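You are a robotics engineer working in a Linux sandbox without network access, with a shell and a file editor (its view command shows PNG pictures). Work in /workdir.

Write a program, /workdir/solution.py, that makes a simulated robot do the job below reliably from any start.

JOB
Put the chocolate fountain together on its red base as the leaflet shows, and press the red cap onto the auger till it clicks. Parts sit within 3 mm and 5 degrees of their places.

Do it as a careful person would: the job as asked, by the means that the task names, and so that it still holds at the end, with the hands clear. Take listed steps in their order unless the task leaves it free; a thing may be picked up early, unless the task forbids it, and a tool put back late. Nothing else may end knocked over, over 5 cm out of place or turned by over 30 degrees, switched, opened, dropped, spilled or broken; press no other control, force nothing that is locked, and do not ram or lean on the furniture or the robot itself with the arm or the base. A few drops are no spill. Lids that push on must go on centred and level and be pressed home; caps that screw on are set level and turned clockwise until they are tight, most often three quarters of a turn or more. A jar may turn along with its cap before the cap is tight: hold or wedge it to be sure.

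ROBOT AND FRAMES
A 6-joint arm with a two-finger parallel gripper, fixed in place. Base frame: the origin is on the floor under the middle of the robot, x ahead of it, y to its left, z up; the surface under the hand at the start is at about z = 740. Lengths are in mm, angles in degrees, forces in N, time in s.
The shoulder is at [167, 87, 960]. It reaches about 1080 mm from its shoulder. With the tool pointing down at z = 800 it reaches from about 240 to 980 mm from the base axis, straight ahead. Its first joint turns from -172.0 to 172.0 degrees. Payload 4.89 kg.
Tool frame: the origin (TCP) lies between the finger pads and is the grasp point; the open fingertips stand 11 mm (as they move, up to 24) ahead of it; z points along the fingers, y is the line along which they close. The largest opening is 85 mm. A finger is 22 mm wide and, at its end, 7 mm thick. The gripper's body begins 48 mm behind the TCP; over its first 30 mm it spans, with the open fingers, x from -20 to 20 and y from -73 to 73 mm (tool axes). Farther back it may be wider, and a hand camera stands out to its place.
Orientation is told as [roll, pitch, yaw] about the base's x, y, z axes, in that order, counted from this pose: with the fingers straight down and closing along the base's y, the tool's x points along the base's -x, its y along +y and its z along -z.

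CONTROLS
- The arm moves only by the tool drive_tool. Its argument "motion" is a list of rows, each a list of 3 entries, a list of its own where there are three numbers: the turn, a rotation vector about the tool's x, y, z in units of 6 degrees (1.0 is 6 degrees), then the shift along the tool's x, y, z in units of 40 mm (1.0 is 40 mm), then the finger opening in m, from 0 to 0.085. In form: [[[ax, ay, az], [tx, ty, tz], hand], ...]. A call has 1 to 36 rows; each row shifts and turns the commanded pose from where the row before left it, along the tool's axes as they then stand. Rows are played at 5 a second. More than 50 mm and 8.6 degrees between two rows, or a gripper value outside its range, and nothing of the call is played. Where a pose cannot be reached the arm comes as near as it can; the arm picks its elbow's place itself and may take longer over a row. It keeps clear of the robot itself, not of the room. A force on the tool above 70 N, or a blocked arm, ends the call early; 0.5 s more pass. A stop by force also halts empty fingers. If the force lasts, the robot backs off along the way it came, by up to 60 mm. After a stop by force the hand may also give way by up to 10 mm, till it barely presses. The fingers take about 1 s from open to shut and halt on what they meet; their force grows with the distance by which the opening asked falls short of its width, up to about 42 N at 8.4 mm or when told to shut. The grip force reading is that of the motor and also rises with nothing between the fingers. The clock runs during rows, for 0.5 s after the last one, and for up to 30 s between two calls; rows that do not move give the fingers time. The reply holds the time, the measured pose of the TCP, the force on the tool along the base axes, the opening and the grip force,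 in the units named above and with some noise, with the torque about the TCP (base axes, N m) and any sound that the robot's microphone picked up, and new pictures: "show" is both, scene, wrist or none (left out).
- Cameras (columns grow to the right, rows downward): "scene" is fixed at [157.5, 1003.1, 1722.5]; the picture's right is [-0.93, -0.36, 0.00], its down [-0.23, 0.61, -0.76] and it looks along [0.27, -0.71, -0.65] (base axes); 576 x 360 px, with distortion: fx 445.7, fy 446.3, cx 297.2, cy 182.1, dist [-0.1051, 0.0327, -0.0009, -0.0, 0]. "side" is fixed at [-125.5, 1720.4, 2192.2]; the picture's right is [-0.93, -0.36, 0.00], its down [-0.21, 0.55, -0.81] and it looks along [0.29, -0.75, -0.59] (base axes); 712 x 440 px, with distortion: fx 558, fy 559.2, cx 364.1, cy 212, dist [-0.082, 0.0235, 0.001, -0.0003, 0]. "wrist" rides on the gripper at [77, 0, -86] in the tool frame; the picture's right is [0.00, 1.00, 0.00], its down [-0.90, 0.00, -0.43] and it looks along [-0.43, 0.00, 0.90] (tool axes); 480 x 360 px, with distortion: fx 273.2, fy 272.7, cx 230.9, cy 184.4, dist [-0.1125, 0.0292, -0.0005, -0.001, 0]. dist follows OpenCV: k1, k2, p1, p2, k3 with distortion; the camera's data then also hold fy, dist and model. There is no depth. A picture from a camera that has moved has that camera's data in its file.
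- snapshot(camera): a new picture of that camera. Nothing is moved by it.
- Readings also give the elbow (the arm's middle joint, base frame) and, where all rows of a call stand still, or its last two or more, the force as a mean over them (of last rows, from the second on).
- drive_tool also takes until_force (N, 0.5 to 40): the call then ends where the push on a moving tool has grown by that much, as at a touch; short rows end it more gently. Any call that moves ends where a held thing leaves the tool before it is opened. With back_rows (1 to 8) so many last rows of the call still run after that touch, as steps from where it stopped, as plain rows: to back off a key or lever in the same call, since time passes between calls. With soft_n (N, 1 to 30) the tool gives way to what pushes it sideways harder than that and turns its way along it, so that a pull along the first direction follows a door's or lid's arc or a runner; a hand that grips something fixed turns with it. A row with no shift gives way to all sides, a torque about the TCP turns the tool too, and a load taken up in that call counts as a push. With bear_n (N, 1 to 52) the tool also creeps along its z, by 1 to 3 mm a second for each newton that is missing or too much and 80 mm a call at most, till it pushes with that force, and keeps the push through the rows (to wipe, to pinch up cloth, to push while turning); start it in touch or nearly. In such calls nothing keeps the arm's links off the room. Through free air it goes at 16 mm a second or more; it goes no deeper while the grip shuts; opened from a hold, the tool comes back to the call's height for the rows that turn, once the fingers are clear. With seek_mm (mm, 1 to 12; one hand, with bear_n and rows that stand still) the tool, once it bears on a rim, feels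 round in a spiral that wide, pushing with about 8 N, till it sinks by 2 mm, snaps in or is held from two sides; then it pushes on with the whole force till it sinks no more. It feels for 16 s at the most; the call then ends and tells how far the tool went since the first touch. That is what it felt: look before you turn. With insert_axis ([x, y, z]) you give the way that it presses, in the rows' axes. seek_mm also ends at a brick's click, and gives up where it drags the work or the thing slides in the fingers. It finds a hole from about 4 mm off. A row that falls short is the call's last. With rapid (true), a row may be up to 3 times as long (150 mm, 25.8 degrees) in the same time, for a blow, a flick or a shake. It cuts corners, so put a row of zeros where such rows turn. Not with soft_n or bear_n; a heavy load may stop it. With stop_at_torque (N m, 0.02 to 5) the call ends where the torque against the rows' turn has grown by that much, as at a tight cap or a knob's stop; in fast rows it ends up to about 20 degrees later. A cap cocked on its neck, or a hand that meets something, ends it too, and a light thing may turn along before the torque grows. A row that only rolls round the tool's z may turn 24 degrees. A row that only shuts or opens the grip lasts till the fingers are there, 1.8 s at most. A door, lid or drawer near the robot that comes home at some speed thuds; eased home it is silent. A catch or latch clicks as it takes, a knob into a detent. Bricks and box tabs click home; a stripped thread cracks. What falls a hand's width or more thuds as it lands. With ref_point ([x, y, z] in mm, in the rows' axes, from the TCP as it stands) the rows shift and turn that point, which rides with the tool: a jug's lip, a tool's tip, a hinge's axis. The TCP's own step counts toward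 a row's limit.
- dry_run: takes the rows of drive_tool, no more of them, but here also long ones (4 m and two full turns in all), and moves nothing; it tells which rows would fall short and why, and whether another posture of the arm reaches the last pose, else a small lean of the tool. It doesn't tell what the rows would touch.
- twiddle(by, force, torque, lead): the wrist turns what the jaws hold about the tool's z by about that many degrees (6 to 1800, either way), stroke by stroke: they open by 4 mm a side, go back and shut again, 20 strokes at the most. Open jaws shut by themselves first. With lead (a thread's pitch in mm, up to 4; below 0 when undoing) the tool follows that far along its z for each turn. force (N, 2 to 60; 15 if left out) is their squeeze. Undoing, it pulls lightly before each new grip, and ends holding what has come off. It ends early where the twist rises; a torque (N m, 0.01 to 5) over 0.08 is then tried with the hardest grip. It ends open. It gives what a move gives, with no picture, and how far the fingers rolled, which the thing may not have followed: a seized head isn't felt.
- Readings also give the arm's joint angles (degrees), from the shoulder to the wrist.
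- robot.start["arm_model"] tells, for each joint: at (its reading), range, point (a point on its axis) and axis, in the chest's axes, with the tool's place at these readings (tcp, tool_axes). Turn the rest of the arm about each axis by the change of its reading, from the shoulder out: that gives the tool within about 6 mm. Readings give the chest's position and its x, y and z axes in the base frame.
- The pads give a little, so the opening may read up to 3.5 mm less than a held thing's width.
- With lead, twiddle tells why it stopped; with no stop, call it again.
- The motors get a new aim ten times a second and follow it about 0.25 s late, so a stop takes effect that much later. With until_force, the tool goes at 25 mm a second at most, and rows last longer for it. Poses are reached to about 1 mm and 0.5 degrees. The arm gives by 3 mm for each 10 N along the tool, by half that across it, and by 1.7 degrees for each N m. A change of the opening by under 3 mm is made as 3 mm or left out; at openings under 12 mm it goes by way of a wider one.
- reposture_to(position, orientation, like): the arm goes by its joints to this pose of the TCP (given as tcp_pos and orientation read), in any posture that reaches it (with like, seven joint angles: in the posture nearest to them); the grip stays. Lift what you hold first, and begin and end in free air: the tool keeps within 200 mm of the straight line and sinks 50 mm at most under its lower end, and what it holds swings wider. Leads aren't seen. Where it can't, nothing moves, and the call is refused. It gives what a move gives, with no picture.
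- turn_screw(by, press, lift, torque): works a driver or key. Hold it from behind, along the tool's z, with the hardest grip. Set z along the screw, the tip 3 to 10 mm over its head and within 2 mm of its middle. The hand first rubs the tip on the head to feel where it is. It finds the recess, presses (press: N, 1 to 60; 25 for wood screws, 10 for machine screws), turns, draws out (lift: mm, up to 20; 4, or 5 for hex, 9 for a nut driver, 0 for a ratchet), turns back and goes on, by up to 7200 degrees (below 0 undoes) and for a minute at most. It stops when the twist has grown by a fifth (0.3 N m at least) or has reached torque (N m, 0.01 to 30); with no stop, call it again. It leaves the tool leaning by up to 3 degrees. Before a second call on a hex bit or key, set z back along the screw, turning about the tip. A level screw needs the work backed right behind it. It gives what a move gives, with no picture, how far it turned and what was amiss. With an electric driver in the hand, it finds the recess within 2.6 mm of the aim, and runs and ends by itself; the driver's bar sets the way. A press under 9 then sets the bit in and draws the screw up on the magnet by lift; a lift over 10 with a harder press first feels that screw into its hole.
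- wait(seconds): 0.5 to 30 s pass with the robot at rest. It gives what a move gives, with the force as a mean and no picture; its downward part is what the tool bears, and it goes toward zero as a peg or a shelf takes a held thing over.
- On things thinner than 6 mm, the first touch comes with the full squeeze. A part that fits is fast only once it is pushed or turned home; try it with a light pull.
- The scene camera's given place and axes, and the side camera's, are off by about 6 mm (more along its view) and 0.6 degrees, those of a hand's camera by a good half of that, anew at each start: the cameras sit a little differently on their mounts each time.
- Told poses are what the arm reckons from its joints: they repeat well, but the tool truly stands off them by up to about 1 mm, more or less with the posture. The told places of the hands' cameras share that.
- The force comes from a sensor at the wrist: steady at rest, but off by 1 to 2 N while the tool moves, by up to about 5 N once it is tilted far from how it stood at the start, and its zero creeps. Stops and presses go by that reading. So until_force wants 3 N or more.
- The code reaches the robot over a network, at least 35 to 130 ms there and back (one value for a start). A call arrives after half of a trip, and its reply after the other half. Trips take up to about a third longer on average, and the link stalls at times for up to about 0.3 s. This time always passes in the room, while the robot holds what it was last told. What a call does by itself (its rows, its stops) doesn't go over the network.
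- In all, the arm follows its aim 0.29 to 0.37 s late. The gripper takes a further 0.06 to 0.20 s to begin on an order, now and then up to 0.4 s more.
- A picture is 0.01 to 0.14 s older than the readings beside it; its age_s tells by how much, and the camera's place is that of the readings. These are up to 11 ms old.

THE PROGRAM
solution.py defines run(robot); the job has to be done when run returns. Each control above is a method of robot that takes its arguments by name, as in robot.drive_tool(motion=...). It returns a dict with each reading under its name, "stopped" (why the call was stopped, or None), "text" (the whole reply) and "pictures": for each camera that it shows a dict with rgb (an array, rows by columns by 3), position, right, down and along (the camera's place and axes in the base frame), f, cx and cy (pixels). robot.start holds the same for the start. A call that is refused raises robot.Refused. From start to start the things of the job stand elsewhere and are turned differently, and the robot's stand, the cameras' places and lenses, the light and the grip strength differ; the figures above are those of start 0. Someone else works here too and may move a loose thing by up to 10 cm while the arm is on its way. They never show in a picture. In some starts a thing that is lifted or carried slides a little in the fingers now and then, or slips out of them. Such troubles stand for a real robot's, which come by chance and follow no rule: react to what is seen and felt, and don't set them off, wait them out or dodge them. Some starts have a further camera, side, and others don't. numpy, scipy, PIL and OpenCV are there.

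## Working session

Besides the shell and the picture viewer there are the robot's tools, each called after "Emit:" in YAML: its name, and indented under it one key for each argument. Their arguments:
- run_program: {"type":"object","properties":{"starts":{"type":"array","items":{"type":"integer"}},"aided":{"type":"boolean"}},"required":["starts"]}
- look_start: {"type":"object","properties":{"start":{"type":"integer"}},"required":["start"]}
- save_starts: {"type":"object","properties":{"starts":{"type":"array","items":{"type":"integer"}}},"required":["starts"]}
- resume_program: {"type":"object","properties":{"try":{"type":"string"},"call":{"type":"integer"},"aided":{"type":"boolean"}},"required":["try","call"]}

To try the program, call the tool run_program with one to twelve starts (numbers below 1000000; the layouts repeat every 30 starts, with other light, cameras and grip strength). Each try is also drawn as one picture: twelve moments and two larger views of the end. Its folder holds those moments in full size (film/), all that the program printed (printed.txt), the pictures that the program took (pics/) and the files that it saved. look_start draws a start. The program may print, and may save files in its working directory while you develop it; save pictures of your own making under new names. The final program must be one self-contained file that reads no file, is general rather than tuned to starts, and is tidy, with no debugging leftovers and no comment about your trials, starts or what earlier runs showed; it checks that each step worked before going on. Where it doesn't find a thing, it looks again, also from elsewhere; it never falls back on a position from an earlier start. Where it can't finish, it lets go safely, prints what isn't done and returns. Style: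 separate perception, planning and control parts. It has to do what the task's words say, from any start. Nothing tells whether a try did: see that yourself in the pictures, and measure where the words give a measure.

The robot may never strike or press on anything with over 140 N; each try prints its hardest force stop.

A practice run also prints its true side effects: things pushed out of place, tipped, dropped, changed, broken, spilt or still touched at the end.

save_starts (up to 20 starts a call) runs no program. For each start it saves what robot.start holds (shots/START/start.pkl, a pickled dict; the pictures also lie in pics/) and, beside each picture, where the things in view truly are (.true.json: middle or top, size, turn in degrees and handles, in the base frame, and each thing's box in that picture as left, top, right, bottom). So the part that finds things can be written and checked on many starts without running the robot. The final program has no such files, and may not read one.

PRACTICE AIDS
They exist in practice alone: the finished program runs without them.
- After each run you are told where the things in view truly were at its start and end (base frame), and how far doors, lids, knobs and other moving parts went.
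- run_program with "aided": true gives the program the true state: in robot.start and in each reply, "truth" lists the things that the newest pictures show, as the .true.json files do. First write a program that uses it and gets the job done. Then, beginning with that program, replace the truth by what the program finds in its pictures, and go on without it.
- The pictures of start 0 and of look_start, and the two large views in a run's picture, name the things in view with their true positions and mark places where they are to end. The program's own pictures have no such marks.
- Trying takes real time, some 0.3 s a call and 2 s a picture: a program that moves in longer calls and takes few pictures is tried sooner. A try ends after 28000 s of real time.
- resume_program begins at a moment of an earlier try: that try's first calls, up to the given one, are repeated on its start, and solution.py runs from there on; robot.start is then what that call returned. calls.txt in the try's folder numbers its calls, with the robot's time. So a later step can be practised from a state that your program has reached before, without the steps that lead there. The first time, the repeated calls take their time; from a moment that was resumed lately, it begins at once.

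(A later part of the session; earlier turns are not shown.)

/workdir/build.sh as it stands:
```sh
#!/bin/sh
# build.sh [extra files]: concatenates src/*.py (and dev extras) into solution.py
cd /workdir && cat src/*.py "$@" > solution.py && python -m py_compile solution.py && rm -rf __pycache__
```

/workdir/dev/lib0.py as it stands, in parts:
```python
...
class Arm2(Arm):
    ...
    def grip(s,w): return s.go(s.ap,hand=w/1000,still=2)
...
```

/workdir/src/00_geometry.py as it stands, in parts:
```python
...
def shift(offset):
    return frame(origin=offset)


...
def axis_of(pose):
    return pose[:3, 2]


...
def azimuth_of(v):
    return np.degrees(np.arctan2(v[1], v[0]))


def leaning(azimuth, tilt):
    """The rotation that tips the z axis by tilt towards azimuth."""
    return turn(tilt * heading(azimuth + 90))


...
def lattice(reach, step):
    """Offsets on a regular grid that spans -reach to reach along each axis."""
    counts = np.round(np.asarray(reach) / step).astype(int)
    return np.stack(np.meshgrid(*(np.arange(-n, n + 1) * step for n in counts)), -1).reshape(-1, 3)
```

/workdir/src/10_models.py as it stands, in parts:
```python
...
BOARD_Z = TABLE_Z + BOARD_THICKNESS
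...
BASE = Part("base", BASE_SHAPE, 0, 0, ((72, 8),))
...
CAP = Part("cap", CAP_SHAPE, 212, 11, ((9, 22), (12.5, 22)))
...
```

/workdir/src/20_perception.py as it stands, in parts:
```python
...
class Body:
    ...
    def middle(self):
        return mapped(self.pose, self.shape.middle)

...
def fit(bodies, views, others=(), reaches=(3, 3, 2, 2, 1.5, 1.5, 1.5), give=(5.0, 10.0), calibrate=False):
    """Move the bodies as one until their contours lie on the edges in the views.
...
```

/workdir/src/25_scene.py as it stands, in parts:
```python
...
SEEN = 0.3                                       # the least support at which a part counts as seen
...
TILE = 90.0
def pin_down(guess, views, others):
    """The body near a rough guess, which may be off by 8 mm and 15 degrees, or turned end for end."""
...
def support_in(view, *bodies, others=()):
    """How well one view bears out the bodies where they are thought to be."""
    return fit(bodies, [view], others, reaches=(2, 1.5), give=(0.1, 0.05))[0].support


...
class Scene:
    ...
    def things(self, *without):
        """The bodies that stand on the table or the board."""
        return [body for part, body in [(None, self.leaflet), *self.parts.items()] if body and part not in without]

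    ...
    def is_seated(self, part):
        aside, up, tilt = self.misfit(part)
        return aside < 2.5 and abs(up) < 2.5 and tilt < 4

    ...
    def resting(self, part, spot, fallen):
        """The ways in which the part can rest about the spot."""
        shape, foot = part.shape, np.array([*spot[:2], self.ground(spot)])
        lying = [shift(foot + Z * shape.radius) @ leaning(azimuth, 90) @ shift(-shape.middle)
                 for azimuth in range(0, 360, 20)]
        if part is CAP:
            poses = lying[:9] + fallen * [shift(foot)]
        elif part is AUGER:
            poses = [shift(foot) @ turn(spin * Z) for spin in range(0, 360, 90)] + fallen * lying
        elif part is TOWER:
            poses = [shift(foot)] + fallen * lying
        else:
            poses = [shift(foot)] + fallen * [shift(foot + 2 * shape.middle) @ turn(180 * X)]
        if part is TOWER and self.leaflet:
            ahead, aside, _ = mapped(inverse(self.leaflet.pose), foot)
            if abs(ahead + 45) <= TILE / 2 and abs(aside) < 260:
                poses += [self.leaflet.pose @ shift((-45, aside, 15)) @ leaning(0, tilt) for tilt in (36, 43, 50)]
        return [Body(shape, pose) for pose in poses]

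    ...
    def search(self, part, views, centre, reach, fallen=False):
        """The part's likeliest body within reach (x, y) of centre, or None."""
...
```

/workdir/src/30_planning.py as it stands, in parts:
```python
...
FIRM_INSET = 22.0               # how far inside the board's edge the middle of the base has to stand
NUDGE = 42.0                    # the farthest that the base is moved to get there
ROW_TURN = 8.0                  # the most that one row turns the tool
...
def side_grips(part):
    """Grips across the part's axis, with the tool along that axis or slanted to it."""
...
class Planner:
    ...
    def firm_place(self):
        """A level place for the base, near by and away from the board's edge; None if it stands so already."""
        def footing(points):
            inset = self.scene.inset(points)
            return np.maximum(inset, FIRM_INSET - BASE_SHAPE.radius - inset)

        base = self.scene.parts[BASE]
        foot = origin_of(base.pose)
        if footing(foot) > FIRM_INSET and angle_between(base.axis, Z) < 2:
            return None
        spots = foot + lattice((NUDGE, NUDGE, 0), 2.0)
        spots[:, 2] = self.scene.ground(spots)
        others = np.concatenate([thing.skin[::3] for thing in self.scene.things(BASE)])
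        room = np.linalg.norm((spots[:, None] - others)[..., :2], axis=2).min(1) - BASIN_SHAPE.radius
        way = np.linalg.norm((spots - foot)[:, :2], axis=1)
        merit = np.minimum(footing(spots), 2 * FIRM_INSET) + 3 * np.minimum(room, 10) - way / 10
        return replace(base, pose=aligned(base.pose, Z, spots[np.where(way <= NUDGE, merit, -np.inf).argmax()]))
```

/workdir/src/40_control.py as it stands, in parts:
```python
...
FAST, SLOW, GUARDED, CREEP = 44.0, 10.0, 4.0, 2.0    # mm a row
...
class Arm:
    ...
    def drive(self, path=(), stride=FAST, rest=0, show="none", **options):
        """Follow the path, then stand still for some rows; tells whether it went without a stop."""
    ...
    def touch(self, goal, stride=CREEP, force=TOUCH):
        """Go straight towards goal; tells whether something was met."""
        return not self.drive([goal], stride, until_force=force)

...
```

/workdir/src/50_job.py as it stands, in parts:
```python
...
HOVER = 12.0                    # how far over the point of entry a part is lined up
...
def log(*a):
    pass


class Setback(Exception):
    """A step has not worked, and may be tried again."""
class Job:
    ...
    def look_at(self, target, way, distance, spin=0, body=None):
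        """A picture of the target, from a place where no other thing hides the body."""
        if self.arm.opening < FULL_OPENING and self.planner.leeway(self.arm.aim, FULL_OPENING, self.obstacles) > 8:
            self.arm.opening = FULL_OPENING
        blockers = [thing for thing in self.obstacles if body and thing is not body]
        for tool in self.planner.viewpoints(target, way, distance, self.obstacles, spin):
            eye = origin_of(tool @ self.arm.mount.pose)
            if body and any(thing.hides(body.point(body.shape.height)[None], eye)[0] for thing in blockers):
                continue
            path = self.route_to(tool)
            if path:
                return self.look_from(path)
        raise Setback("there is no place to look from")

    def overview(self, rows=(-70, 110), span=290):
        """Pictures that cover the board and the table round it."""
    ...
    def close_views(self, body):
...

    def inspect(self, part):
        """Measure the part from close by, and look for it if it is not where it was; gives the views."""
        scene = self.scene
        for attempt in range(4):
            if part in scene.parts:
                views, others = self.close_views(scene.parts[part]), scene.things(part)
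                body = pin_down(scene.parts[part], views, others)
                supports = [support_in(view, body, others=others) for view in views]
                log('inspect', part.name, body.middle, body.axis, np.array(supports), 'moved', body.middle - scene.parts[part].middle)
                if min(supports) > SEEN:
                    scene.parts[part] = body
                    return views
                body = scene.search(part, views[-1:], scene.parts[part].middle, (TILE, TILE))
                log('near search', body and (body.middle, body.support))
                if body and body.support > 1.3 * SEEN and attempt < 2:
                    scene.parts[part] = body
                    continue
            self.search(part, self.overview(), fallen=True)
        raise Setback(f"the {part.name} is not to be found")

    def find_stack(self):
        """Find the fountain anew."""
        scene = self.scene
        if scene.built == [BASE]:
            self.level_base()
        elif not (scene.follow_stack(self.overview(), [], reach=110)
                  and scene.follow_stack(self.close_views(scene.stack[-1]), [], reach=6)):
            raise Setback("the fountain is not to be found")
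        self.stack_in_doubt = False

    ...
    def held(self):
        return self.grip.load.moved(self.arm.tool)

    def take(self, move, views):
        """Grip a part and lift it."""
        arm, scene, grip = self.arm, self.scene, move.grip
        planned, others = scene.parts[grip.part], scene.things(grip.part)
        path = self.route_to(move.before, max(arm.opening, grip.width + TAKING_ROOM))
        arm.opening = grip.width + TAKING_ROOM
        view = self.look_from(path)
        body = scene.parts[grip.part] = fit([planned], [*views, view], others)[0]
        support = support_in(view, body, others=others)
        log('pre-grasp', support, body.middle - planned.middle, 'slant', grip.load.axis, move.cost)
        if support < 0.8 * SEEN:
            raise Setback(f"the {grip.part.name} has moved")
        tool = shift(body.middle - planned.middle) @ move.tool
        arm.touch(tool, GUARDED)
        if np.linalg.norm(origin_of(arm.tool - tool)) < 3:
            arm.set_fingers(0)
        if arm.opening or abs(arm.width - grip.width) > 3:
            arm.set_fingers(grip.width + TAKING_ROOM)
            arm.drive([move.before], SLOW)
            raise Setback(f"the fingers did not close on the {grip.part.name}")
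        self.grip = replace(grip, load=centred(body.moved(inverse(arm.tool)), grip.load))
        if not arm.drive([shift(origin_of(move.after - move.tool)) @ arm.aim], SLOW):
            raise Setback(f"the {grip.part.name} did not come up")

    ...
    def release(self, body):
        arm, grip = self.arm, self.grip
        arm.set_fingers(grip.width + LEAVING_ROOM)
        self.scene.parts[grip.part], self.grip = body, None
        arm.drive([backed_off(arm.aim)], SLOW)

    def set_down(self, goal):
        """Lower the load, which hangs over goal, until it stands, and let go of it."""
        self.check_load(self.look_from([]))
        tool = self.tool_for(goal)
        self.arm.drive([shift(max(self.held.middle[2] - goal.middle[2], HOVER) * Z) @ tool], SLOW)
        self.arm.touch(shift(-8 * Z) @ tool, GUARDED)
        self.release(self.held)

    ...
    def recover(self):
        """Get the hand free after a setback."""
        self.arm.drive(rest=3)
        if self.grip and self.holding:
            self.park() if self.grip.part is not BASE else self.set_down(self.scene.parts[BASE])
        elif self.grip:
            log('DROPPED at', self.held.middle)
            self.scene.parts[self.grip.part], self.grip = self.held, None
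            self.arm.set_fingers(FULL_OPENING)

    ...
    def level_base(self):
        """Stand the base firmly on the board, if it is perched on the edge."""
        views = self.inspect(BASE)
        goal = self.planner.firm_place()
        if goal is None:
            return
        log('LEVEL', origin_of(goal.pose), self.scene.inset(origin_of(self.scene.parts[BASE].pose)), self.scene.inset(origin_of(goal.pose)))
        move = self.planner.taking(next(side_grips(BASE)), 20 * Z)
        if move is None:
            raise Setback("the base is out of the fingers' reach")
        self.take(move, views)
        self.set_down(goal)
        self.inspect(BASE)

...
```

```bash
cd /workdir
cat > dev/sub.py <<'E'
def sub(f,a,b):
    f='/workdir/src/'+f; s=open(f).read(); assert s.count(a)==1,(f,a,s.count(a)); open(f,'w').write(s.replace(a,b))
def between(f,a,b,new):
    f='/workdir/src/'+f; s=open(f).read(); i=s.index(a); j=s.index(b,i+1) if b else len(s); open(f,'w').write(s[:i]+new+s[j:])
E
python - <<'E'
exec(open('/workdir/dev/sub.py').read())
J='50_job.py'
sub(J,"if body and thing is not body]","if body and np.hypot(*(thing.middle - body.middle)[:2]) > 15]")
sub('30_planning.py',"way = np.linalg.norm((spots - foot)[:, :2], axis=1)","way = np.linalg.norm((spots - base.middle)[:, :2], axis=1)")
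sub('30_planning.py',"spots = foot + lattice((NUDGE, NUDGE, 0), 2.0)","spots = base.middle + lattice((NUDGE, NUDGE, 0), 2.0)")
sub('30_planning.py',"NUDGE = 42.0 ","NUDGE = 45.0 ")
sub(J,"next(side_grips(BASE)), 20 * Z)","next(side_grips(BASE)), HOVER * Z)")
sub(J,'''        self.arm.drive([shift(max(self.held.middle[2] - goal.middle[2], HOVER) * Z) @ tool], SLOW)
        self.arm.touch(shift(-8 * Z) @ tool, GUARDED)
''','''        if not self.arm.drive([shift(max(self.held.middle[2] - goal.middle[2], HOVER) * Z) @ tool], SLOW):
            raise Setback("the arm was stopped on its way")
        self.arm.touch(shift(-12 * Z) @ tool, GUARDED)
''')
sub('25_scene.py','''        return aside < 2.5 and abs(up) < 2.5 and tilt < 4''','''        return aside < 2.5 and -2.5 < up < (5 if part is CAP else 2.5) and tilt < 4''')
between(J,"    def inspect(self, part):","    def find_stack(self):",'''    def find(self, part, around):
        """Look for a part that is not where it was: first round about that place, then all over the table."""
        scene = self.scene
        scene.parts.pop(part, None)
        scene.clutter = part.shape.height
        spot = np.array([*around[:2], BOARD_Z])
        views = [self.look_at(spot, axis_of(leaning(azimuth_of(spot) + way, 20)), 380) for way in (120, 240)]
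        body = scene.search(part, views, spot, (TILE, TILE), fallen=True)
        log('near search', body and (body.middle, body.axis, body.support))
        if body and body.support > 1.3 * SEEN:
            scene.parts[part] = body
        else:
            self.search(part, self.overview(), fallen=True)
        scene.clutter = 0.0

    def inspect(self, part):
        """Measure the part from close by, and look for it if it is not where it was; gives the views."""
        scene = self.scene
        for _ in range(4):
            guess = scene.parts.get(part)
            if guess and guess.support:
                views, others = self.close_views(guess), scene.things(part)
                body = pin_down(guess, views, others)
                supports = [support_in(view, body, others=others) for view in views]
                log('inspect', part.name, body.middle, body.axis, np.array(supports), 'moved', body.middle - guess.middle)
                if min(supports) > SEEN:
                    scene.parts[part] = body
                    return views
            self.find(part, (guess or scene.board).middle)
        raise Setback(f"the {part.name} is not to be found")

''')
sub(J,"            self.scene.parts[self.grip.part], self.grip = self.held, None\n","            self.scene.parts[self.grip.part], self.grip = replace(self.held, support=0.0), None\n")
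sub(J,"        self.scene.parts[grip.part], self.grip = body, None\n","        self.scene.parts[grip.part], self.grip = replace(body, support=SEEN), None\n")
sub(J,'''        body = scene.parts[grip.part] = fit([planned], [*views, view], others)[0]
        support = support_in(view, body, others=others)
''','''        body = fit([planned], [*views, view], others)[0]
        support = support_in(view, body, others=others)
''')
sub(J,'''        if support < 0.8 * SEEN:
            raise Setback(f"the {grip.part.name} has moved")
''','''        if support < 0.8 * SEEN:
            scene.parts[grip.part] = replace(planned, support=0.0)
            raise Setback(f"the {grip.part.name} has moved")
        scene.parts[grip.part] = body
''')
sub('25_scene.py','''            poses += [self.leaflet.pose @ shift((-45, aside, 15)) @ leaning(0, tilt) for tilt in (36, 43, 50)]
''','''            poses += [self.leaflet.pose @ shift((-45, aside, 15)) @ leaning(0, tilt) for tilt in (36, 43, 50)]
''')
E
grep -n "is_free" -A9 src/25_scene.py | head -14; ./build.sh dev/debug.py
```

```text
141:    def is_free(self, part, body):
142-        """Whether the body would stand clear of the other things."""
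143-        if self.leaflet:
144-            ahead, aside, up = mapped(inverse(self.leaflet.pose), body.middle)
145-            if ahead > 0.55 * up and abs(aside) < 210:
146-                return False
147-        return all(np.linalg.norm((body.middle - other.middle)[:2]) > 0.75 * (body.shape.radius + other.shape.radius)
148-                   for other in self.things(part, None))
149-
150-    def search(self, part, views, centre, reach, fallen=False):
--
158:            if self.is_free(part, body) and all(np.linalg.norm(body.middle - b.middle) > 10 for b in distinct):
159-                distinct.append(body)
160-        found = [pin_down(body, views, others) for body in distinct[:3]]
```

Emit:
run_program:
  starts: [2,7,8,10,11,12,13,15,19,22,23,26]
  aided: true

```text
start 2: the program ran to its end; ended at 1001 s after 300 calls; force stops 0; side effects: none; picture: runs/012_start2/film.png
truly, at the start (base frame, mm): fountain base middle [681.0, 62.0, 793.0], turned -91.0 degrees; fountain basin middle [664.0, 349.0, 767.0], turned -118.0 degrees; auger middle [802.0, 135.0, 825.0], turned -92.0 degrees; fountain tower middle [813.0, 53.0, 820.0], turned -69.0 degrees; large tier middle [627.0, -314.0, 764.0], turned 39.0 degrees; middle tier middle [579.0, -129.0, 764.0], turned 63.0 degrees; small tier middle [836.0, -305.0, 763.0], turned 106.0 degrees; fountain crown middle [759.0, -127.0, 760.0], turned 85.0 degrees; auger cap middle [893.0, -128.0, 751.0], turned 156.0 degrees; dark draining board middle [702.0, 14.0, 754.0], turned -92.0 degrees; fountain leaflet middle [1001.0, 19.0, 873.0], turned -89.0 degrees
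truly, at the end (base frame, mm): fountain base middle [681.0, 62.0, 793.0], turned -91.0 degrees; fountain basin middle [681.0, 62.0, 829.0], turned -137.0 degrees; auger middle [681.0, 62.0, 895.0], turned -99.0 degrees; fountain tower middle [680.0, 63.0, 886.0], turned -44.0 degrees; large tier middle [680.0, 63.0, 872.0], turned -2.0 degrees; middle tier middle [579.0, -129.0, 764.0], turned 63.0 degrees; small tier middle [837.0, -305.0, 763.0], turned 106.0 degrees; fountain crown middle [759.0, -127.0, 760.0], turned 85.0 degrees; auger cap middle [893.0, -128.0, 751.0], turned 156.0 degrees
not done: the large tier is not to be found

start 7: the program ran to its end; ended at 1002 s after 314 calls; force stops 0; side effects: none; picture: runs/012_start7/film.png
truly, at the start (base frame, mm): fountain base middle [659.0, 33.0, 793.0], turned -92.0 degrees; fountain basin middle [627.0, 256.0, 767.0], turned -170.0 degrees; auger middle [803.0, 154.0, 825.0], turned -92.0 degrees; fountain tower middle [806.0, 234.0, 820.0], turned -92.0 degrees; large tier middle [649.0, -316.0, 764.0], turned -103.0 degrees; middle tier middle [561.0, -122.0, 764.0], turned -22.0 degrees; small tier middle [775.0, -271.0, 764.0], turned -92.0 degrees; fountain crown middle [748.0, -172.0, 760.0], turned 94.0 degrees; auger cap middle [788.0, -4.0, 760.0], turned -149.0 degrees
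truly, at the end (base frame, mm): fountain base middle [659.0, 33.0, 793.0], turned -92.0 degrees; fountain basin middle [659.0, 33.0, 829.0], turned 177.0 degrees; auger middle [659.0, 33.0, 895.0], turned -95.0 degrees; fountain tower middle [658.0, 32.0, 886.0], turned -112.0 degrees; large tier middle [658.0, 32.0, 872.0], turned -49.0 degrees; middle tier middle [659.0, 33.0, 900.0], turned -7.0 degrees; small tier middle [775.0, -271.0, 764.0], turned -92.0 degrees; fountain crown middle [748.0, -172.0, 760.0], turned 94.0 degrees; auger cap middle [786.0, -3.0, 760.0], turned 151.0 degrees; fountain leaflet middle [978.0, 26.0, 873.0], turned -90.0 degrees; dark draining board middle [704.0, 32.0, 754.0], turned -92.0 degrees
not done: the middle tier is not to be found

start 8: the program ran to its end; ended at 370 s after 110 calls; force stops 0; side effects: ft middle is still touched; picture: runs/012_start8/film.png
truly, at the start (base frame, mm): fountain base middle [553.0, 44.0, 793.0], turned -72.0 degrees; fountain basin middle [561.0, 305.0, 767.0], turned 177.0 degrees; auger middle [755.0, 160.0, 825.0], turned -91.0 degrees; fountain tower middle [707.0, 242.0, 820.0], turned 179.0 degrees; large tier middle [532.0, -326.0, 761.0], turned 95.0 degrees; middle tier middle [631.0, -116.0, 764.0], turned -168.0 degrees; small tier middle [687.0, -266.0, 764.0], turned 104.0 degrees; fountain crown middle [751.0, -136.0, 760.0], turned -110.0 degrees; auger cap middle [673.0, 125.0, 760.0], turned 175.0 degrees; dark draining board middle [658.0, 37.0, 754.0], turned -91.0 degrees
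truly, at the end (base frame, mm): fountain base middle [553.0, 44.0, 793.0], turned -72.0 degrees; fountain basin middle [553.0, 44.0, 829.0], turned 160.0 degrees; auger middle [553.0, 44.0, 895.0], turned -75.0 degrees; fountain tower middle [553.0, 45.0, 886.0], turned 179.0 degrees; large tier middle [553.0, 45.0, 872.0], turned 88.0 degrees; middle tier middle [550.0, 44.0, 999.0], turned -152.0 degrees; small tier middle [687.0, -266.0, 764.0], turned 104.0 degrees; fountain crown middle [751.0, -136.0, 760.0], turned -110.0 degrees; auger cap middle [670.0, 126.0, 760.0], turned 176.0 degrees; dark draining board middle [658.0, 36.0, 754.0], turned -91.0 degrees; fountain leaflet middle [923.0, 43.0, 873.0], turned -91.0 degrees
not done: there is no place for the middle tier

start 10: the program ran to its end; ended at 412 s after 141 calls; force stops 0; side effects: ft middle is still touched; picture: runs/012_start10/film.png
truly, at the start (base frame, mm): fountain base middle [525.0, 61.0, 793.0], turned 68.0 degrees; fountain basin middle [484.0, 271.0, 767.0], turned 154.0 degrees; auger middle [681.0, 198.0, 825.0], turned -88.0 degrees; fountain tower middle [787.0, 86.0, 807.0], turned 41.0 degrees; large tier middle [622.0, -234.0, 764.0], turned 95.0 degrees; middle tier middle [527.0, -88.0, 764.0], turned -88.0 degrees; small tier middle [760.0, -270.0, 761.0], turned 62.0 degrees; fountain crown middle [643.0, -72.0, 760.0], turned 150.0 degrees; auger cap middle [764.0, -98.0, 751.0], turned 63.0 degrees
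truly, at the end (base frame, mm): fountain base middle [525.0, 61.0, 793.0], turned 68.0 degrees; fountain basin middle [524.0, 61.0, 829.0], turned 117.0 degrees; auger middle [524.0, 62.0, 895.0], turned -100.0 degrees; fountain tower middle [524.0, 61.0, 886.0], turned 16.0 degrees; large tier middle [523.0, 60.0, 872.0], turned 150.0 degrees; middle tier middle [526.0, -88.0, 803.0], turned -72.0 degrees; small tier middle [760.0, -270.0, 761.0], turned 62.0 degrees; fountain crown middle [643.0, -72.0, 760.0], turned 150.0 degrees; auger cap middle [764.0, -98.0, 751.0], turned 63.0 degrees; dark draining board middle [591.0, 70.0, 754.0], turned -88.0 degrees; fountain leaflet middle [888.0, 159.0, 873.0], turned -93.0 degrees
not done: there is no clear way for the arm

start 11: the program ran to its end; ended at 1154 s after 357 calls; force stops 0; side effects: none; picture: runs/012_start11/film.png
truly, at the start (base frame, mm): fountain base middle [602.0, 305.0, 789.0], turned 89.0 degrees; fountain basin middle [806.0, 528.0, 767.0], turned -167.0 degrees; auger middle [850.0, 326.0, 825.0], turned -89.0 degrees; fountain tower middle [880.0, 258.0, 820.0], turned 1.0 degrees; large tier middle [652.0, -126.0, 764.0], turned 113.0 degrees; middle tier middle [642.0, 55.0, 764.0], turned -69.0 degrees; small tier middle [838.0, -195.0, 761.0], turned -23.0 degrees; fountain crown middle [868.0, 26.0, 760.0], turned 145.0 degrees; auger cap middle [931.0, 216.0, 751.0], turned 14.0 degrees
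truly, at the end (base frame, mm): fountain base middle [646.0, 310.0, 792.0], turned 88.0 degrees; fountain basin middle [646.0, 309.0, 828.0], turned 178.0 degrees; auger middle [647.0, 310.0, 894.0], turned -29.0 degrees; fountain tower middle [646.0, 309.0, 885.0], turned 13.0 degrees; large tier middle [647.0, 309.0, 871.0], turned 123.0 degrees; middle tier middle [646.0, 308.0, 899.0], turned -72.0 degrees; small tier middle [837.0, -196.0, 761.0], turned -23.0 degrees; fountain crown middle [868.0, 26.0, 760.0], turned 145.0 degrees; auger cap middle [931.0, 216.0, 751.0], turned 14.0 degrees; fountain leaflet middle [1039.0, 215.0, 873.0], turned -91.0 degrees; dark draining board middle [757.0, 200.0, 754.0], turned -89.0 degrees
not done: the middle tier is not to be found

start 12: the program ran to its end; ended at 863 s after 276 calls; force stops 0; side effects: none; picture: runs/012_start12/film.png
truly, at the start (base frame, mm): fountain base middle [520.0, 200.0, 793.0], turned 136.0 degrees; fountain basin middle [570.0, 461.0, 767.0], turned 76.0 degrees; auger middle [751.0, 327.0, 825.0], turned -90.0 degrees; fountain tower middle [787.0, 419.0, 820.0], turned -32.0 degrees; large tier middle [537.0, -105.0, 764.0], turned 93.0 degrees; middle tier middle [586.0, 47.0, 764.0], turned -90.0 degrees; small tier middle [743.0, -145.0, 764.0], turned 38.0 degrees; fountain crown middle [731.0, 2.0, 760.0], turned -90.0 degrees; auger cap middle [712.0, 325.0, 760.0], turned -175.0 degrees; dark draining board middle [656.0, 202.0, 754.0], turned -90.0 degrees
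truly, at the end (base frame, mm): fountain base middle [559.0, 199.0, 793.0], turned 136.0 degrees; fountain basin middle [558.0, 199.0, 829.0], turned 66.0 degrees; auger middle [559.0, 199.0, 895.0], turned -117.0 degrees; fountain tower middle [558.0, 198.0, 886.0], turned -49.0 degrees; large tier middle [557.0, 198.0, 872.0], turned 132.0 degrees; middle tier middle [586.0, 47.0, 764.0], turned -90.0 degrees; small tier middle [743.0, -145.0, 764.0], turned 38.0 degrees; fountain crown middle [731.0, 2.0, 760.0], turned -90.0 degrees; auger cap middle [711.0, 323.0, 760.0], turned -117.0 degrees; fountain leaflet middle [937.0, 158.0, 873.0], turned -90.0 degrees; dark draining board middle [656.0, 202.0, 754.0], turned -90.0 degrees
not done: the large tier is not to be found

start 13: the program ran to its end; ended at 896 s after 277 calls; force stops 0; side effects: none; picture: runs/012_start13/film.png
truly, at the start (base frame, mm): fountain base middle [657.0, 108.0, 793.0], turned -95.0 degrees; fountain basin middle [689.0, 336.0, 767.0], turned 151.0 degrees; auger middle [846.0, 145.0, 825.0], turned -88.0 degrees; fountain tower middle [875.0, 48.0, 820.0], turned -13.0 degrees; large tier middle [647.0, -314.0, 764.0], turned 74.0 degrees; middle tier middle [657.0, -138.0, 764.0], turned 107.0 degrees; small tier middle [851.0, -369.0, 763.0], turned 16.0 degrees; fountain crown middle [881.0, -199.0, 760.0], turned 7.0 degrees; auger cap middle [790.0, -134.0, 760.0], turned -159.0 degrees
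truly, at the end (base frame, mm): fountain base middle [657.0, 108.0, 793.0], turned -95.0 degrees; fountain basin middle [658.0, 109.0, 829.0], turned 127.0 degrees; auger middle [657.0, 108.0, 895.0], turned -103.0 degrees; fountain tower middle [657.0, 109.0, 886.0], turned 7.0 degrees; large tier middle [657.0, 109.0, 872.0], turned 149.0 degrees; middle tier middle [657.0, -138.0, 764.0], turned 107.0 degrees; small tier middle [851.0, -369.0, 762.0], turned 16.0 degrees; fountain crown middle [881.0, -199.0, 760.0], turned 7.0 degrees; auger cap middle [788.0, -135.0, 760.0], turned -153.0 degrees; fountain leaflet middle [1047.0, -21.0, 873.0], turned -88.0 degrees; dark draining board middle [755.0, 17.0, 754.0], turned -88.0 degrees
not done: the large tier is not to be found

start 15: the program ran to its end; ended at 808 s after 257 calls; force stops 0; side effects: none; picture: runs/012_start15/film.png
truly, at the start (base frame, mm): fountain base middle [617.0, 170.0, 791.0], turned -5.0 degrees; fountain basin middle [611.0, 459.0, 767.0], turned 58.0 degrees; auger middle [840.0, 322.0, 825.0], turned -87.0 degrees; fountain tower middle [801.0, 146.0, 820.0], turned -72.0 degrees; large tier middle [680.0, -144.0, 764.0], turned 95.0 degrees; middle tier middle [661.0, 24.0, 764.0], turned 103.0 degrees; small tier middle [872.0, -187.0, 763.0], turned -58.0 degrees; fountain crown middle [864.0, 33.0, 760.0], turned -44.0 degrees; auger cap middle [761.0, 359.0, 760.0], turned -104.0 degrees; dark draining board middle [753.0, 192.0, 754.0], turned -87.0 degrees
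truly, at the end (base frame, mm): fountain base middle [658.0, 171.0, 793.0], turned -5.0 degrees; fountain basin middle [658.0, 171.0, 829.0], turned 39.0 degrees; auger middle [658.0, 171.0, 895.0], turned -95.0 degrees; fountain tower middle [657.0, 172.0, 886.0], turned -91.0 degrees; large tier middle [657.0, 172.0, 872.0], turned 136.0 degrees; middle tier middle [661.0, 24.0, 764.0], turned 103.0 degrees; small tier middle [872.0, -188.0, 763.0], turned -58.0 degrees; fountain crown middle [863.0, 33.0, 760.0], turned -44.0 degrees; auger cap middle [761.0, 359.0, 760.0], turned -104.0 degrees; fountain leaflet middle [1031.0, 175.0, 873.0], turned -89.0 degrees; dark draining board middle [753.0, 192.0, 754.0], turned -87.0 degrees
not done: the large tier is not to be found

start 19: the program ran to its end; ended at 879 s after 279 calls; force stops 0; side effects: none; picture: runs/012_start19/film.png
truly, at the start (base frame, mm): fountain base middle [611.0, 128.0, 793.0], turned 29.0 degrees; fountain basin middle [563.0, 360.0, 767.0], turned -137.0 degrees; auger middle [750.0, 175.0, 825.0], turned -90.0 degrees; fountain tower middle [728.0, 264.0, 820.0], turned -24.0 degrees; large tier middle [527.0, -292.0, 762.0], turned -140.0 degrees; middle tier middle [626.0, -98.0, 764.0], turned 71.0 degrees; small tier middle [778.0, -319.0, 762.0], turned -93.0 degrees; fountain crown middle [789.0, -71.0, 760.0], turned -138.0 degrees; auger cap middle [824.0, 9.0, 751.0], turned 120.0 degrees
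truly, at the end (base frame, mm): fountain base middle [611.0, 128.0, 793.0], turned 29.0 degrees; fountain basin middle [611.0, 129.0, 829.0], turned -160.0 degrees; auger middle [611.0, 128.0, 895.0], turned -102.0 degrees; fountain tower middle [610.0, 128.0, 886.0], turned -18.0 degrees; large tier middle [610.0, 128.0, 872.0], turned -104.0 degrees; middle tier middle [610.0, 128.0, 900.0], turned 107.0 degrees; small tier middle [778.0, -319.0, 762.0], turned -93.0 degrees; fountain crown middle [789.0, -71.0, 760.0], turned -138.0 degrees; auger cap middle [824.0, 9.0, 751.0], turned 120.0 degrees; fountain leaflet middle [940.0, 50.0, 873.0], turned -90.0 degrees; dark draining board middle [655.0, 50.0, 754.0], turned -90.0 degrees
not done: the middle tier is not to be found

start 22: the program ran to its end; ended at 968 s after 289 calls; force stops 0; side effects: none; picture: runs/012_start22/film.png
truly, at the start (base frame, mm): fountain base middle [587.0, 137.0, 793.0], turned -126.0 degrees; fountain basin middle [663.0, 370.0, 767.0], turned -73.0 degrees; auger middle [803.0, 246.0, 825.0], turned -95.0 degrees; fountain tower middle [809.0, 325.0, 820.0], turned -95.0 degrees; large tier middle [597.0, -184.0, 764.0], turned -150.0 degrees; middle tier middle [616.0, -21.0, 764.0], turned -95.0 degrees; small tier middle [810.0, -161.0, 764.0], turned -130.0 degrees; fountain crown middle [788.0, 140.0, 760.0], turned 80.0 degrees; auger cap middle [848.0, 22.0, 751.0], turned 15.0 degrees
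truly, at the end (base frame, mm): fountain base middle [587.0, 137.0, 793.0], turned -126.0 degrees; fountain basin middle [586.0, 138.0, 829.0], turned -86.0 degrees; auger middle [587.0, 138.0, 895.0], turned -95.0 degrees; fountain tower middle [587.0, 138.0, 886.0], turned -91.0 degrees; large tier middle [587.0, 138.0, 872.0], turned -96.0 degrees; middle tier middle [616.0, -21.0, 764.0], turned -95.0 degrees; small tier middle [810.0, -161.0, 764.0], turned -130.0 degrees; fountain crown middle [788.0, 140.0, 760.0], turned 80.0 degrees; auger cap middle [848.0, 22.0, 751.0], turned 15.0 degrees; dark draining board middle [698.0, 128.0, 754.0], turned -95.0 degrees
not done: the large tier is not to be found

start 23: the program ran to its end; ended at 295 s after 90 calls; force stops 0; side effects: ft middle is still touched; picture: runs/012_start23/film.png
truly, at the start (base frame, mm): fountain base middle [497.0, 175.0, 793.0], turned 17.0 degrees; fountain basin middle [489.0, 446.0, 767.0], turned 28.0 degrees; auger middle [694.0, 232.0, 825.0], turned -88.0 degrees; fountain tower middle [797.0, 77.0, 808.0], turned -82.0 degrees; large tier middle [459.0, -216.0, 762.0], turned 52.0 degrees; middle tier middle [542.0, -24.0, 764.0], turned 29.0 degrees; small tier middle [751.0, -271.0, 761.0], turned 65.0 degrees; fountain crown middle [671.0, 171.0, 760.0], turned 169.0 degrees; auger cap middle [686.0, -63.0, 760.0], turned 130.0 degrees; dark draining board middle [603.0, 104.0, 754.0], turned -88.0 degrees; fountain leaflet middle [894.0, 81.0, 873.0], turned -89.0 degrees
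truly, at the end (base frame, mm): fountain base middle [497.0, 175.0, 793.0], turned 17.0 degrees; fountain basin middle [498.0, 175.0, 829.0], turned -2.0 degrees; auger middle [497.0, 175.0, 895.0], turned -90.0 degrees; fountain tower middle [498.0, 175.0, 886.0], turned -67.0 degrees; large tier middle [498.0, 175.0, 872.0], turned 111.0 degrees; middle tier middle [496.0, 176.0, 997.0], turned 53.0 degrees; small tier middle [751.0, -271.0, 761.0], turned 65.0 degrees; fountain crown middle [671.0, 171.0, 760.0], turned 169.0 degrees; auger cap middle [685.0, -63.0, 760.0], turned 130.0 degrees; dark draining board middle [603.0, 104.0, 754.0], turned -88.0 degrees; fountain leaflet middle [894.0, 81.0, 873.0], turned -89.0 degrees
not done: there is no place for the middle tier

start 26: the program ran to its end; ended at 869 s after 279 calls; force stops 0; side effects: none; picture: runs/012_start26/film.png
truly, at the start (base frame, mm): fountain base middle [636.0, 203.0, 791.0], turned -3.0 degrees; fountain basin middle [709.0, 501.0, 767.0], turned 23.0 degrees; auger middle [849.0, 278.0, 825.0], turned -90.0 degrees; fountain tower middle [871.0, 135.0, 820.0], turned 79.0 degrees; large tier middle [736.0, -145.0, 764.0], turned -85.0 degrees; middle tier middle [619.0, 8.0, 764.0], turned 162.0 degrees; small tier middle [874.0, -238.0, 761.0], turned -115.0 degrees; fountain crown middle [834.0, -23.0, 760.0], turned -177.0 degrees; auger cap middle [892.0, 215.0, 760.0], turned -4.0 degrees
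truly, at the end (base frame, mm): fountain base middle [658.0, 203.0, 793.0], turned -3.0 degrees; fountain basin middle [658.0, 204.0, 829.0], turned 3.0 degrees; auger middle [658.0, 204.0, 895.0], turned -88.0 degrees; fountain tower middle [657.0, 204.0, 886.0], turned 73.0 degrees; large tier middle [657.0, 204.0, 872.0], turned -62.0 degrees; middle tier middle [619.0, 8.0, 764.0], turned 162.0 degrees; small tier middle [875.0, -238.0, 761.0], turned -115.0 degrees; fountain crown middle [834.0, -23.0, 760.0], turned -177.0 degrees; auger cap middle [893.0, 215.0, 760.0], turned -3.0 degrees; fountain leaflet middle [1029.0, 109.0, 873.0], turned -91.0 degrees; dark draining board middle [755.0, 152.0, 754.0], turned -90.0 degrees
not done: the large tier is not to be found
```

```bash
cd /workdir; for s in 2 7 12; do echo == $s; grep -v '^   #' runs/012_start$s/log.txt | grep -v MOUNT | cut -c1-170 | awk '/^inspect tower/{n++} n>=2' | head -26; done
```

```text
== 2
inspect tower [680.04  62.14 886.22] [-0.  0.  1.] [0.53 0.58] moved [-0.45  0.03  0.06]
  stack 0.61 [-0.02  0.13  0.09]
misfit tower [ 0.44 -0.03  0.22]
inspect large tier [ 627.2  -313.51  764.46] [-0.    0.01  1.  ] [0.64 0.59] moved [ 1.24  0.55 -2.07]
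pre-grasp 0.53 [ 0.06 -0.04 -0.01] slant [ 0.71  0.   -0.71] 0.26
  slid/swung 0.36 0.56
load 0.56 [ 0.76  0.54 -1.79] 0.5
  stack 0.39 [0.8  0.13 0.02]
hover 1.56 [-1.05 -0.14  1.4 ] [ 0.01 -0.5   0.01]
gap 1.91
inspect large tier [683.09  63.03 875.4 ] [0.09 0.06 0.99] [0.31 0.3 ] moved [1.76 0.65 3.12]
  stack 0.69 [-0.85  0.09 -0.04]
misfit large tier [2.69 3.15 6.13]
pre-grasp 0.26 [-1.55  0.04 -1.15] slant [ 0.71  0.   -0.71] 1.52
  slid/swung 0.32 0.6
load 0.6 [-0.05  0.52  1.31] 2.82
  stack 0.34 [ 1.06 -0.07  0.05]
hover 1.86 [-1.78 -0.02 -2.6 ] [-0.03  2.82 -0.04]
gap 0.72
inspect large tier [682.01  62.61 869.29] [0.12 0.01 0.99] [0.39 0.41] moved [ 0.48  0.21 -2.99]
  stack 0.63 [-1.19 -0.07 -0.18]
misfit large tier [ 1.67 -2.82  7.28]
pre-grasp 0.28 [-0.07 -0.29 -0.63] slant [ 0.71  0.   -0.71] 1.63
  slid/swung 0.23 0.59
load 0.59 [ 5.96  0.54 -2.52] 3.91
  stack 0.4 [1.07 0.09 0.02]
== 7
inspect tower [658.59  31.98 886.54] [-0.  0.  1.] [0.57 0.58] moved [ 0.16 -0.52  0.12]
  stack 0.61 [ 0.3  -0.17  0.2 ]
misfit tower [ 0.39 -0.07  0.19]
inspect large tier [ 649.14 -315.9   764.1 ] [-0.    0.01  1.  ] [0.63 0.63] moved [ 0.48  0.73 -0.31]
pre-grasp 0.58 [0.18 0.06 0.22] slant [ 0.71  0.   -0.71] 0.36
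SETBACK the arm was stopped on its way
DROPPED at [ 648.94 -314.6  1024.22]
near search (array([ 647.06, -315.45,  764.57]), array([0.  , 0.01, 1.  ]), np.float64(0.5725537619605122))
inspect large tier [ 647.43 -315.28  764.7 ] [-0.    0.01  1.  ] [0.6  0.62] moved [0.37 0.17 0.14]
pre-grasp 0.54 [ 0.26 -0.07 -0.23] slant [ 0.71  0.   -0.71] 0.31
  slid/swung 0.46 0.57
load 0.57 [ 0.8   0.7  -1.14] 0.94
  stack 0.33 [ 0.83 -0.16  0.03]
hover 1.51 [-1.   -0.51  0.76] [ 0.02 -0.94  0.02]
gap 1.15
inspect large tier [659.96  32.61 870.6 ] [ 0.11 -0.    0.99] [0.43 0.39] moved [ 0.35  0.43 -2.04]
  stack 0.66 [-0.52  0.19 -0.07]
misfit large tier [ 0.89 -1.97  6.34]
pre-grasp 0.36 [ 0.16 -0.09  1.93] slant [ 0.71  0.   -0.71] 1.26
  slid/swung 0.25 0.54
load 0.54 [1.33 0.58 0.11] 2.54
  stack 0.35 [0.71 0.81 0.02]
hover 1.56 [-2.69  0.4  -1.  ] [0.   2.54 0.  ]
gap 1.41
inspect large tier [658.18  33.94 873.73] [-0.  0.  1.] [0.43 0.5 ] moved [-1.62  0.77  1.13]
  stack 0.57 [-0.98 -0.05 -0.09]
== 12
inspect tower [558.71 198.93 886.19] [ 0. -0.  1.] [0.57 0.62] moved [ 0.42 -0.6   0.15]
  stack 0.59 [-0.12 -0.35 -0.15]
misfit tower [0.59 0.3  0.59]
inspect large tier [ 538.2  -105.2   764.41] [0. 0. 1.] [0.6 0.6] moved [ 0.52 -0.01  1.81]
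pre-grasp 0.57 [-0.16  0.04  0.23] slant [ 0.71  0.   -0.71] 0.2
SETBACK the arm was stopped on its way
DROPPED at [ 538.23 -104.86  985.41]
near search (array([ 537.11, -103.47,  763.74]), array([0.01, 0.02, 1.  ]), np.float64(0.5850772571507683))
inspect large tier [ 537.29 -103.92  764.17] [-0.  0.  1.] [0.61 0.6 ] moved [ 0.18 -0.45  0.43]
pre-grasp 0.58 [-0.06 -0.06  0.02] slant [ 0.71  0.   -0.71] 0.2
  slid/swung 0.45 0.54
load 0.54 [-2.07 -0.27  1.59] 0.63
  stack 0.34 [ 1.   -0.58 -0.01]
hover 1.47 [ 1.79 -0.59 -0.17] [-0.16 -0.89 -0.15]
gap 0.88
inspect large tier [561.69 199.14 870.66] [0.1  0.03 1.  ] [0.44 0.42] moved [ 2.39  0.58 -1.21]
  stack 0.46 [-0.86  0.57 -0.19]
misfit large tier [ 3.22 -1.05  6.2 ]
pre-grasp 0.33 [-0.12 -0.14  1.12] slant [ 0.71  0.   -0.71] 1.08
  slid/swung 0.2 0.62
load 0.62 [ 1.78 -0.21  0.32] 4.47
  stack 0.3 [ 0.68 -0.35  0.  ]
  stack 0.37 [-0.59  0.36  0.12]
hover 1.55 [106.84  -0.65  66.98] [-0.01  4.69 -0.02]
  slid/swung 0.56 0.57
load 0.56 [ 0.05  0.05 -0.04] 0.05
```

```bash
cd /workdir && for s in 8 10 23; do echo == $s; grep -v MOUNT runs/012_start$s/log.txt | cut -c1-150 | awk '/^inspect middle/{n++} n>=1' | head -24; done
```

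```text
== 8
inspect middle tier [ 630.91 -116.02  764.89] [-0.01  0.    1.  ] [0.58 0.6 ] moved [-0.29  0.21  0.05]
   #93 317.5 9  [657.1, -124.7, 843.5] [-0.1, 24.6, -18.5] F [-0.2, 0.8, 0.6] w 60.4  
pre-grasp 0.59 [ 0.09  0.04 -0.04] slant [ 0.42  0.   -0.91] 0.2
   #94 321.3 14 {'until_force': 5.0} [635.5, -116.9, 793.4] [-0.1, 24.7, -18.5] F [0.6, 0.2, 1.2] w 60.4  
   #95 323.4 3  [635.6, -116.9, 793.4] [-0.2, 24.6, -18.5] F [0.5, 0.2, 1.2] w 46.1  
   #96 325.0 4  [635.3, -117.0, 833.5] [-0.2, 24.7, -18.5] F [0.0, 0.8, 0.0] w 46.1  
   #97 329.2 16  [556.8, 42.9, 1027.5] [0.0, 24.3, -5.7] F [0.6, 1.2, 0.7] w 46.1  
  slid/swung 0.33 0.45
load 0.45 [ 0.07  0.38 -2.84] 3.03
  stack 0.44 [-1.05  0.41  0.08]
hover 1.38 [ 2.26 -0.07  3.66] [ 0.01 -3.03  0.  ]
   #98 330.6 1  [553.5, 43.1, 1024.8] [0.2, 21.3, -5.5] F [0.5, 0.7, 0.0] w 46.1  
   #99 336.7 27 {'until_force': 5.0} [553.5, 43.9, 929.3] [0.2, 21.1, -5.4] F [1.0, 0.2, 0.2] w 46.1 stopped in row 27: the force on the tool changed 
gap 2.59
   #100 338.0 3 {'until_force': 10.0} [553.9, 43.4, 928.8] [0.2, 21.2, -5.4] F [1.0, 0.7, 0.4] w 46.1 stopped in row 3: the force on the tool changed 
gap 2.09
   #101 339.4 3  [553.2, 43.8, 928.9] [0.2, 21.1, -5.4] F [1.5, 0.8, 0.9] w 46.1  
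  slid/swung 0.22 0.29
load 0.29 [  4.34   0.45 -11.51] 1.39
   #102 357.1 4 {'bear_n': 9, 'seek_mm': 4, 'insert_axis': [-0.367288427422244, -0.0006609281079625414, 0.9301068617399465]} [556.8, 44.8, 926.2] [0.1
   #103 358.3 2  [557.9, 45.3, 929.0] [0.6, 21.8, -5.4] F [-0.5, 0.0, -0.3] w 45.6  
   #104 359.5 6 {'until_force': 5.0} [557.3, 44.7, 926.1] [0.6, 21.8, -5.4] F [-0.4, 0.6, 1.2] w 45.6 stopped in row 3: the force on the tool changed 
gap 11.7
   #105 362.3 10  [553.2, 43.2, 1024.7] [0.5, 21.2, -5.4] F [0.4, 0.4, 0.6] w 45.6  
== 10
inspect middle tier [527.31 -88.47 764.08] [ 0.01 -0.01  1.  ] [0.46 0.53] moved [ 0.24 -0.57  1.71]
   #73 247.8 9  [548.4, -108.9, 842.2] [-0.1, 25.3, -45.5] F [0.1, 0.1, -0.2] w 60.0  
pre-grasp 0.5 [ 0.04 -0.04 -0.09] slant [ 0.42  0.   -0.91] 0.31
   #74 251.5 14 {'until_force': 5.0} [531.6, -92.6, 793.2] [-0.1, 25.3, -45.5] F [-0.4, -0.1, -0.2] w 60.0  
   #75 253.4 3  [531.6, -92.6, 793.3] [-0.1, 25.3, -45.5] F [-0.2, -0.1, -0.2] w 46.5  
   #76 255.0 4  [531.4, -92.1, 832.7] [-0.1, 25.3, -45.5] F [-0.4, 0.4, -0.9] w 46.5  
SETBACK there is no clear way for the arm
   #77 257.2 3  [531.5, -92.1, 832.8] [-0.1, 25.3, -45.5] F [-0.4, 0.5, -1.1] w 46.5  
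   #78 259.2 6  [531.5, -92.1, 832.6] [-0.1, 25.3, -46.0] F [-0.3, 0.4, -0.8] w 46.5  
   #79 260.6 3  [531.5, -92.1, 832.6] [-0.1, 25.3, -46.0] F [-0.2, 0.3, -0.6] w 46.5  
  slid/swung 0.46 0.48
load 0.46 [ 0.33  0.08 -0.72] 0.02
   #80 261.9 1  [531.5, -92.1, 832.6] [-0.1, 25.3, -46.0] F [0.1, 0.2, -0.6] w 46.5  
   #81 265.1 14 {'until_force': 5.0} [531.2, -92.0, 792.7] [-0.1, 25.3, -46.0] F [0.1, 0.2, -0.8] w 46.5 stopped in row 13: the force on the tool chan
   #82 266.6 3  [531.2, -92.0, 792.7] [-0.1, 25.3, -46.0] F [0.4, 0.2, -0.3] w 54.5  
   #83 268.5 6  [547.3, -108.8, 843.0] [-0.1, 25.3, -46.0] F [-0.2, 0.5, -0.8] w 54.5  
   #84 271.1 9  [552.8, -139.0, 873.7] [22.9, 2.6, -6.2] F [-0.2, -0.6, -0.2] w 85.1  
   #85 274.4 12  [527.0, -79.9, 887.6] [-2.1, -15.0, -49.7] F [0.2, 0.0, -0.1] w 85.1  
inspect middle tier [527.14 -87.76 764.33] [ 0.01 -0.01  1.  ] [0.51 0.44] moved [ 0.   -0.01  0.14]
   #86 279.1 9  [544.6, -109.5, 842.5] [-0.6, 25.6, -51.0] F [0.1, 0.3, 0.0] w 60.5  
pre-grasp 0.48 [ 0.01  0.04 -0.08] slant [ 0.42  0.   -0.91] 0.3
   #87 282.8 14 {'until_force': 5.0} [529.8, -91.5, 792.7] [-0.6, 25.6, -51.0] F [-0.1, 0.1, -0.2] w 60.5  
   #88 284.7 3  [529.9, -91.6, 792.9] [-0.5, 25.6, -50.9] F [-0.5, -0.3, -0.3] w 46.0  
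   #89 286.3 4  [529.5, -91.2, 832.9] [-0.5, 25.5, -50.9] F [-0.4, 0.7, -1.4] w 46.0  
== 23
inspect middle tier [542.44 -23.51 764.24] [ 0.01 -0.    1.  ] [0.57 0.55] moved [-0.29 -0.43  0.58]
   #73 243.5 9  [568.6, -32.9, 842.4] [-0.1, 25.0, -19.9] F [0.0, -0.7, 0.1] w 60.5  
pre-grasp 0.6 [-0.   -0.15 -0.06] slant [ 0.42  0.   -0.91] 0.2
   #74 247.2 14 {'until_force': 5.0} [546.5, -25.1, 792.5] [-0.1, 25.0, -19.9] F [0.7, -0.5, 0.6] w 60.5  
   #75 248.9 3  [546.5, -25.2, 792.6] [0.0, 25.0, -19.9] F [0.6, -0.7, 0.6] w 46.2  
   #76 250.5 4  [546.7, -25.3, 831.8] [0.0, 25.0, -19.9] F [0.0, -0.7, -0.7] w 46.2  
   #77 254.7 16  [498.9, 176.5, 1025.5] [-0.2, 24.1, 1.3] F [0.0, -0.1, -0.2] w 46.2  
  slid/swung 0.31 0.46
load 0.46 [ 0.62 -0.34 -1.69] 0.12
  stack 0.44 [-0.21 -0.16 -0.28]
hover 1.44 [-0.96 -0.06  0.85] [-0.07 -0.08 -0.03]
   #78 256.1 1  [500.2, 176.3, 1024.3] [0.1, 23.7, 1.4] F [-0.4, -0.7, -0.5] w 46.2  
   #79 262.2 27 {'until_force': 5.0} [500.5, 176.4, 928.4] [0.1, 23.8, 1.4] F [0.3, -0.3, 1.1] w 46.2 stopped in row 27: the force on the tool changed
gap 2.05
   #80 263.3 3 {'until_force': 10.0} [500.7, 176.4, 928.4] [0.1, 23.8, 1.4] F [0.1, -0.5, 1.1] w 46.2 stopped in row 3: the force on the tool changed 
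gap 2.05
   #81 264.7 3  [500.6, 176.3, 928.4] [0.1, 23.7, 1.4] F [-0.3, -0.5, 0.3] w 46.2  
  slid/swung 0.18 0.22
load 0.22 [  8.41   0.42 -10.5 ] 18.24
   #82 282.4 4 {'bear_n': 9, 'seek_mm': 4, 'insert_axis': [-0.41446935546332636, 0.00035889618860947763, 0.9100631981216148]} [499.2, 177.1, 927.4] [-
   #83 283.5 2  [498.5, 178.1, 930.6] [-0.3, 23.7, 1.3] F [0.2, -1.2, -1.2] w 46.2  
   #84 284.8 7 {'until_force': 5.0} [498.8, 177.8, 927.5] [-0.3, 23.7, 1.3] F [0.9, -0.8, 0.5] w 46.2 stopped in row 4: the force on the tool changed 
gap 14.96
   #85 287.5 10  [499.9, 176.2, 1023.9] [0.1, 24.1, 1.4] F [-0.4, -0.2, -1.1] w 46.2  
```

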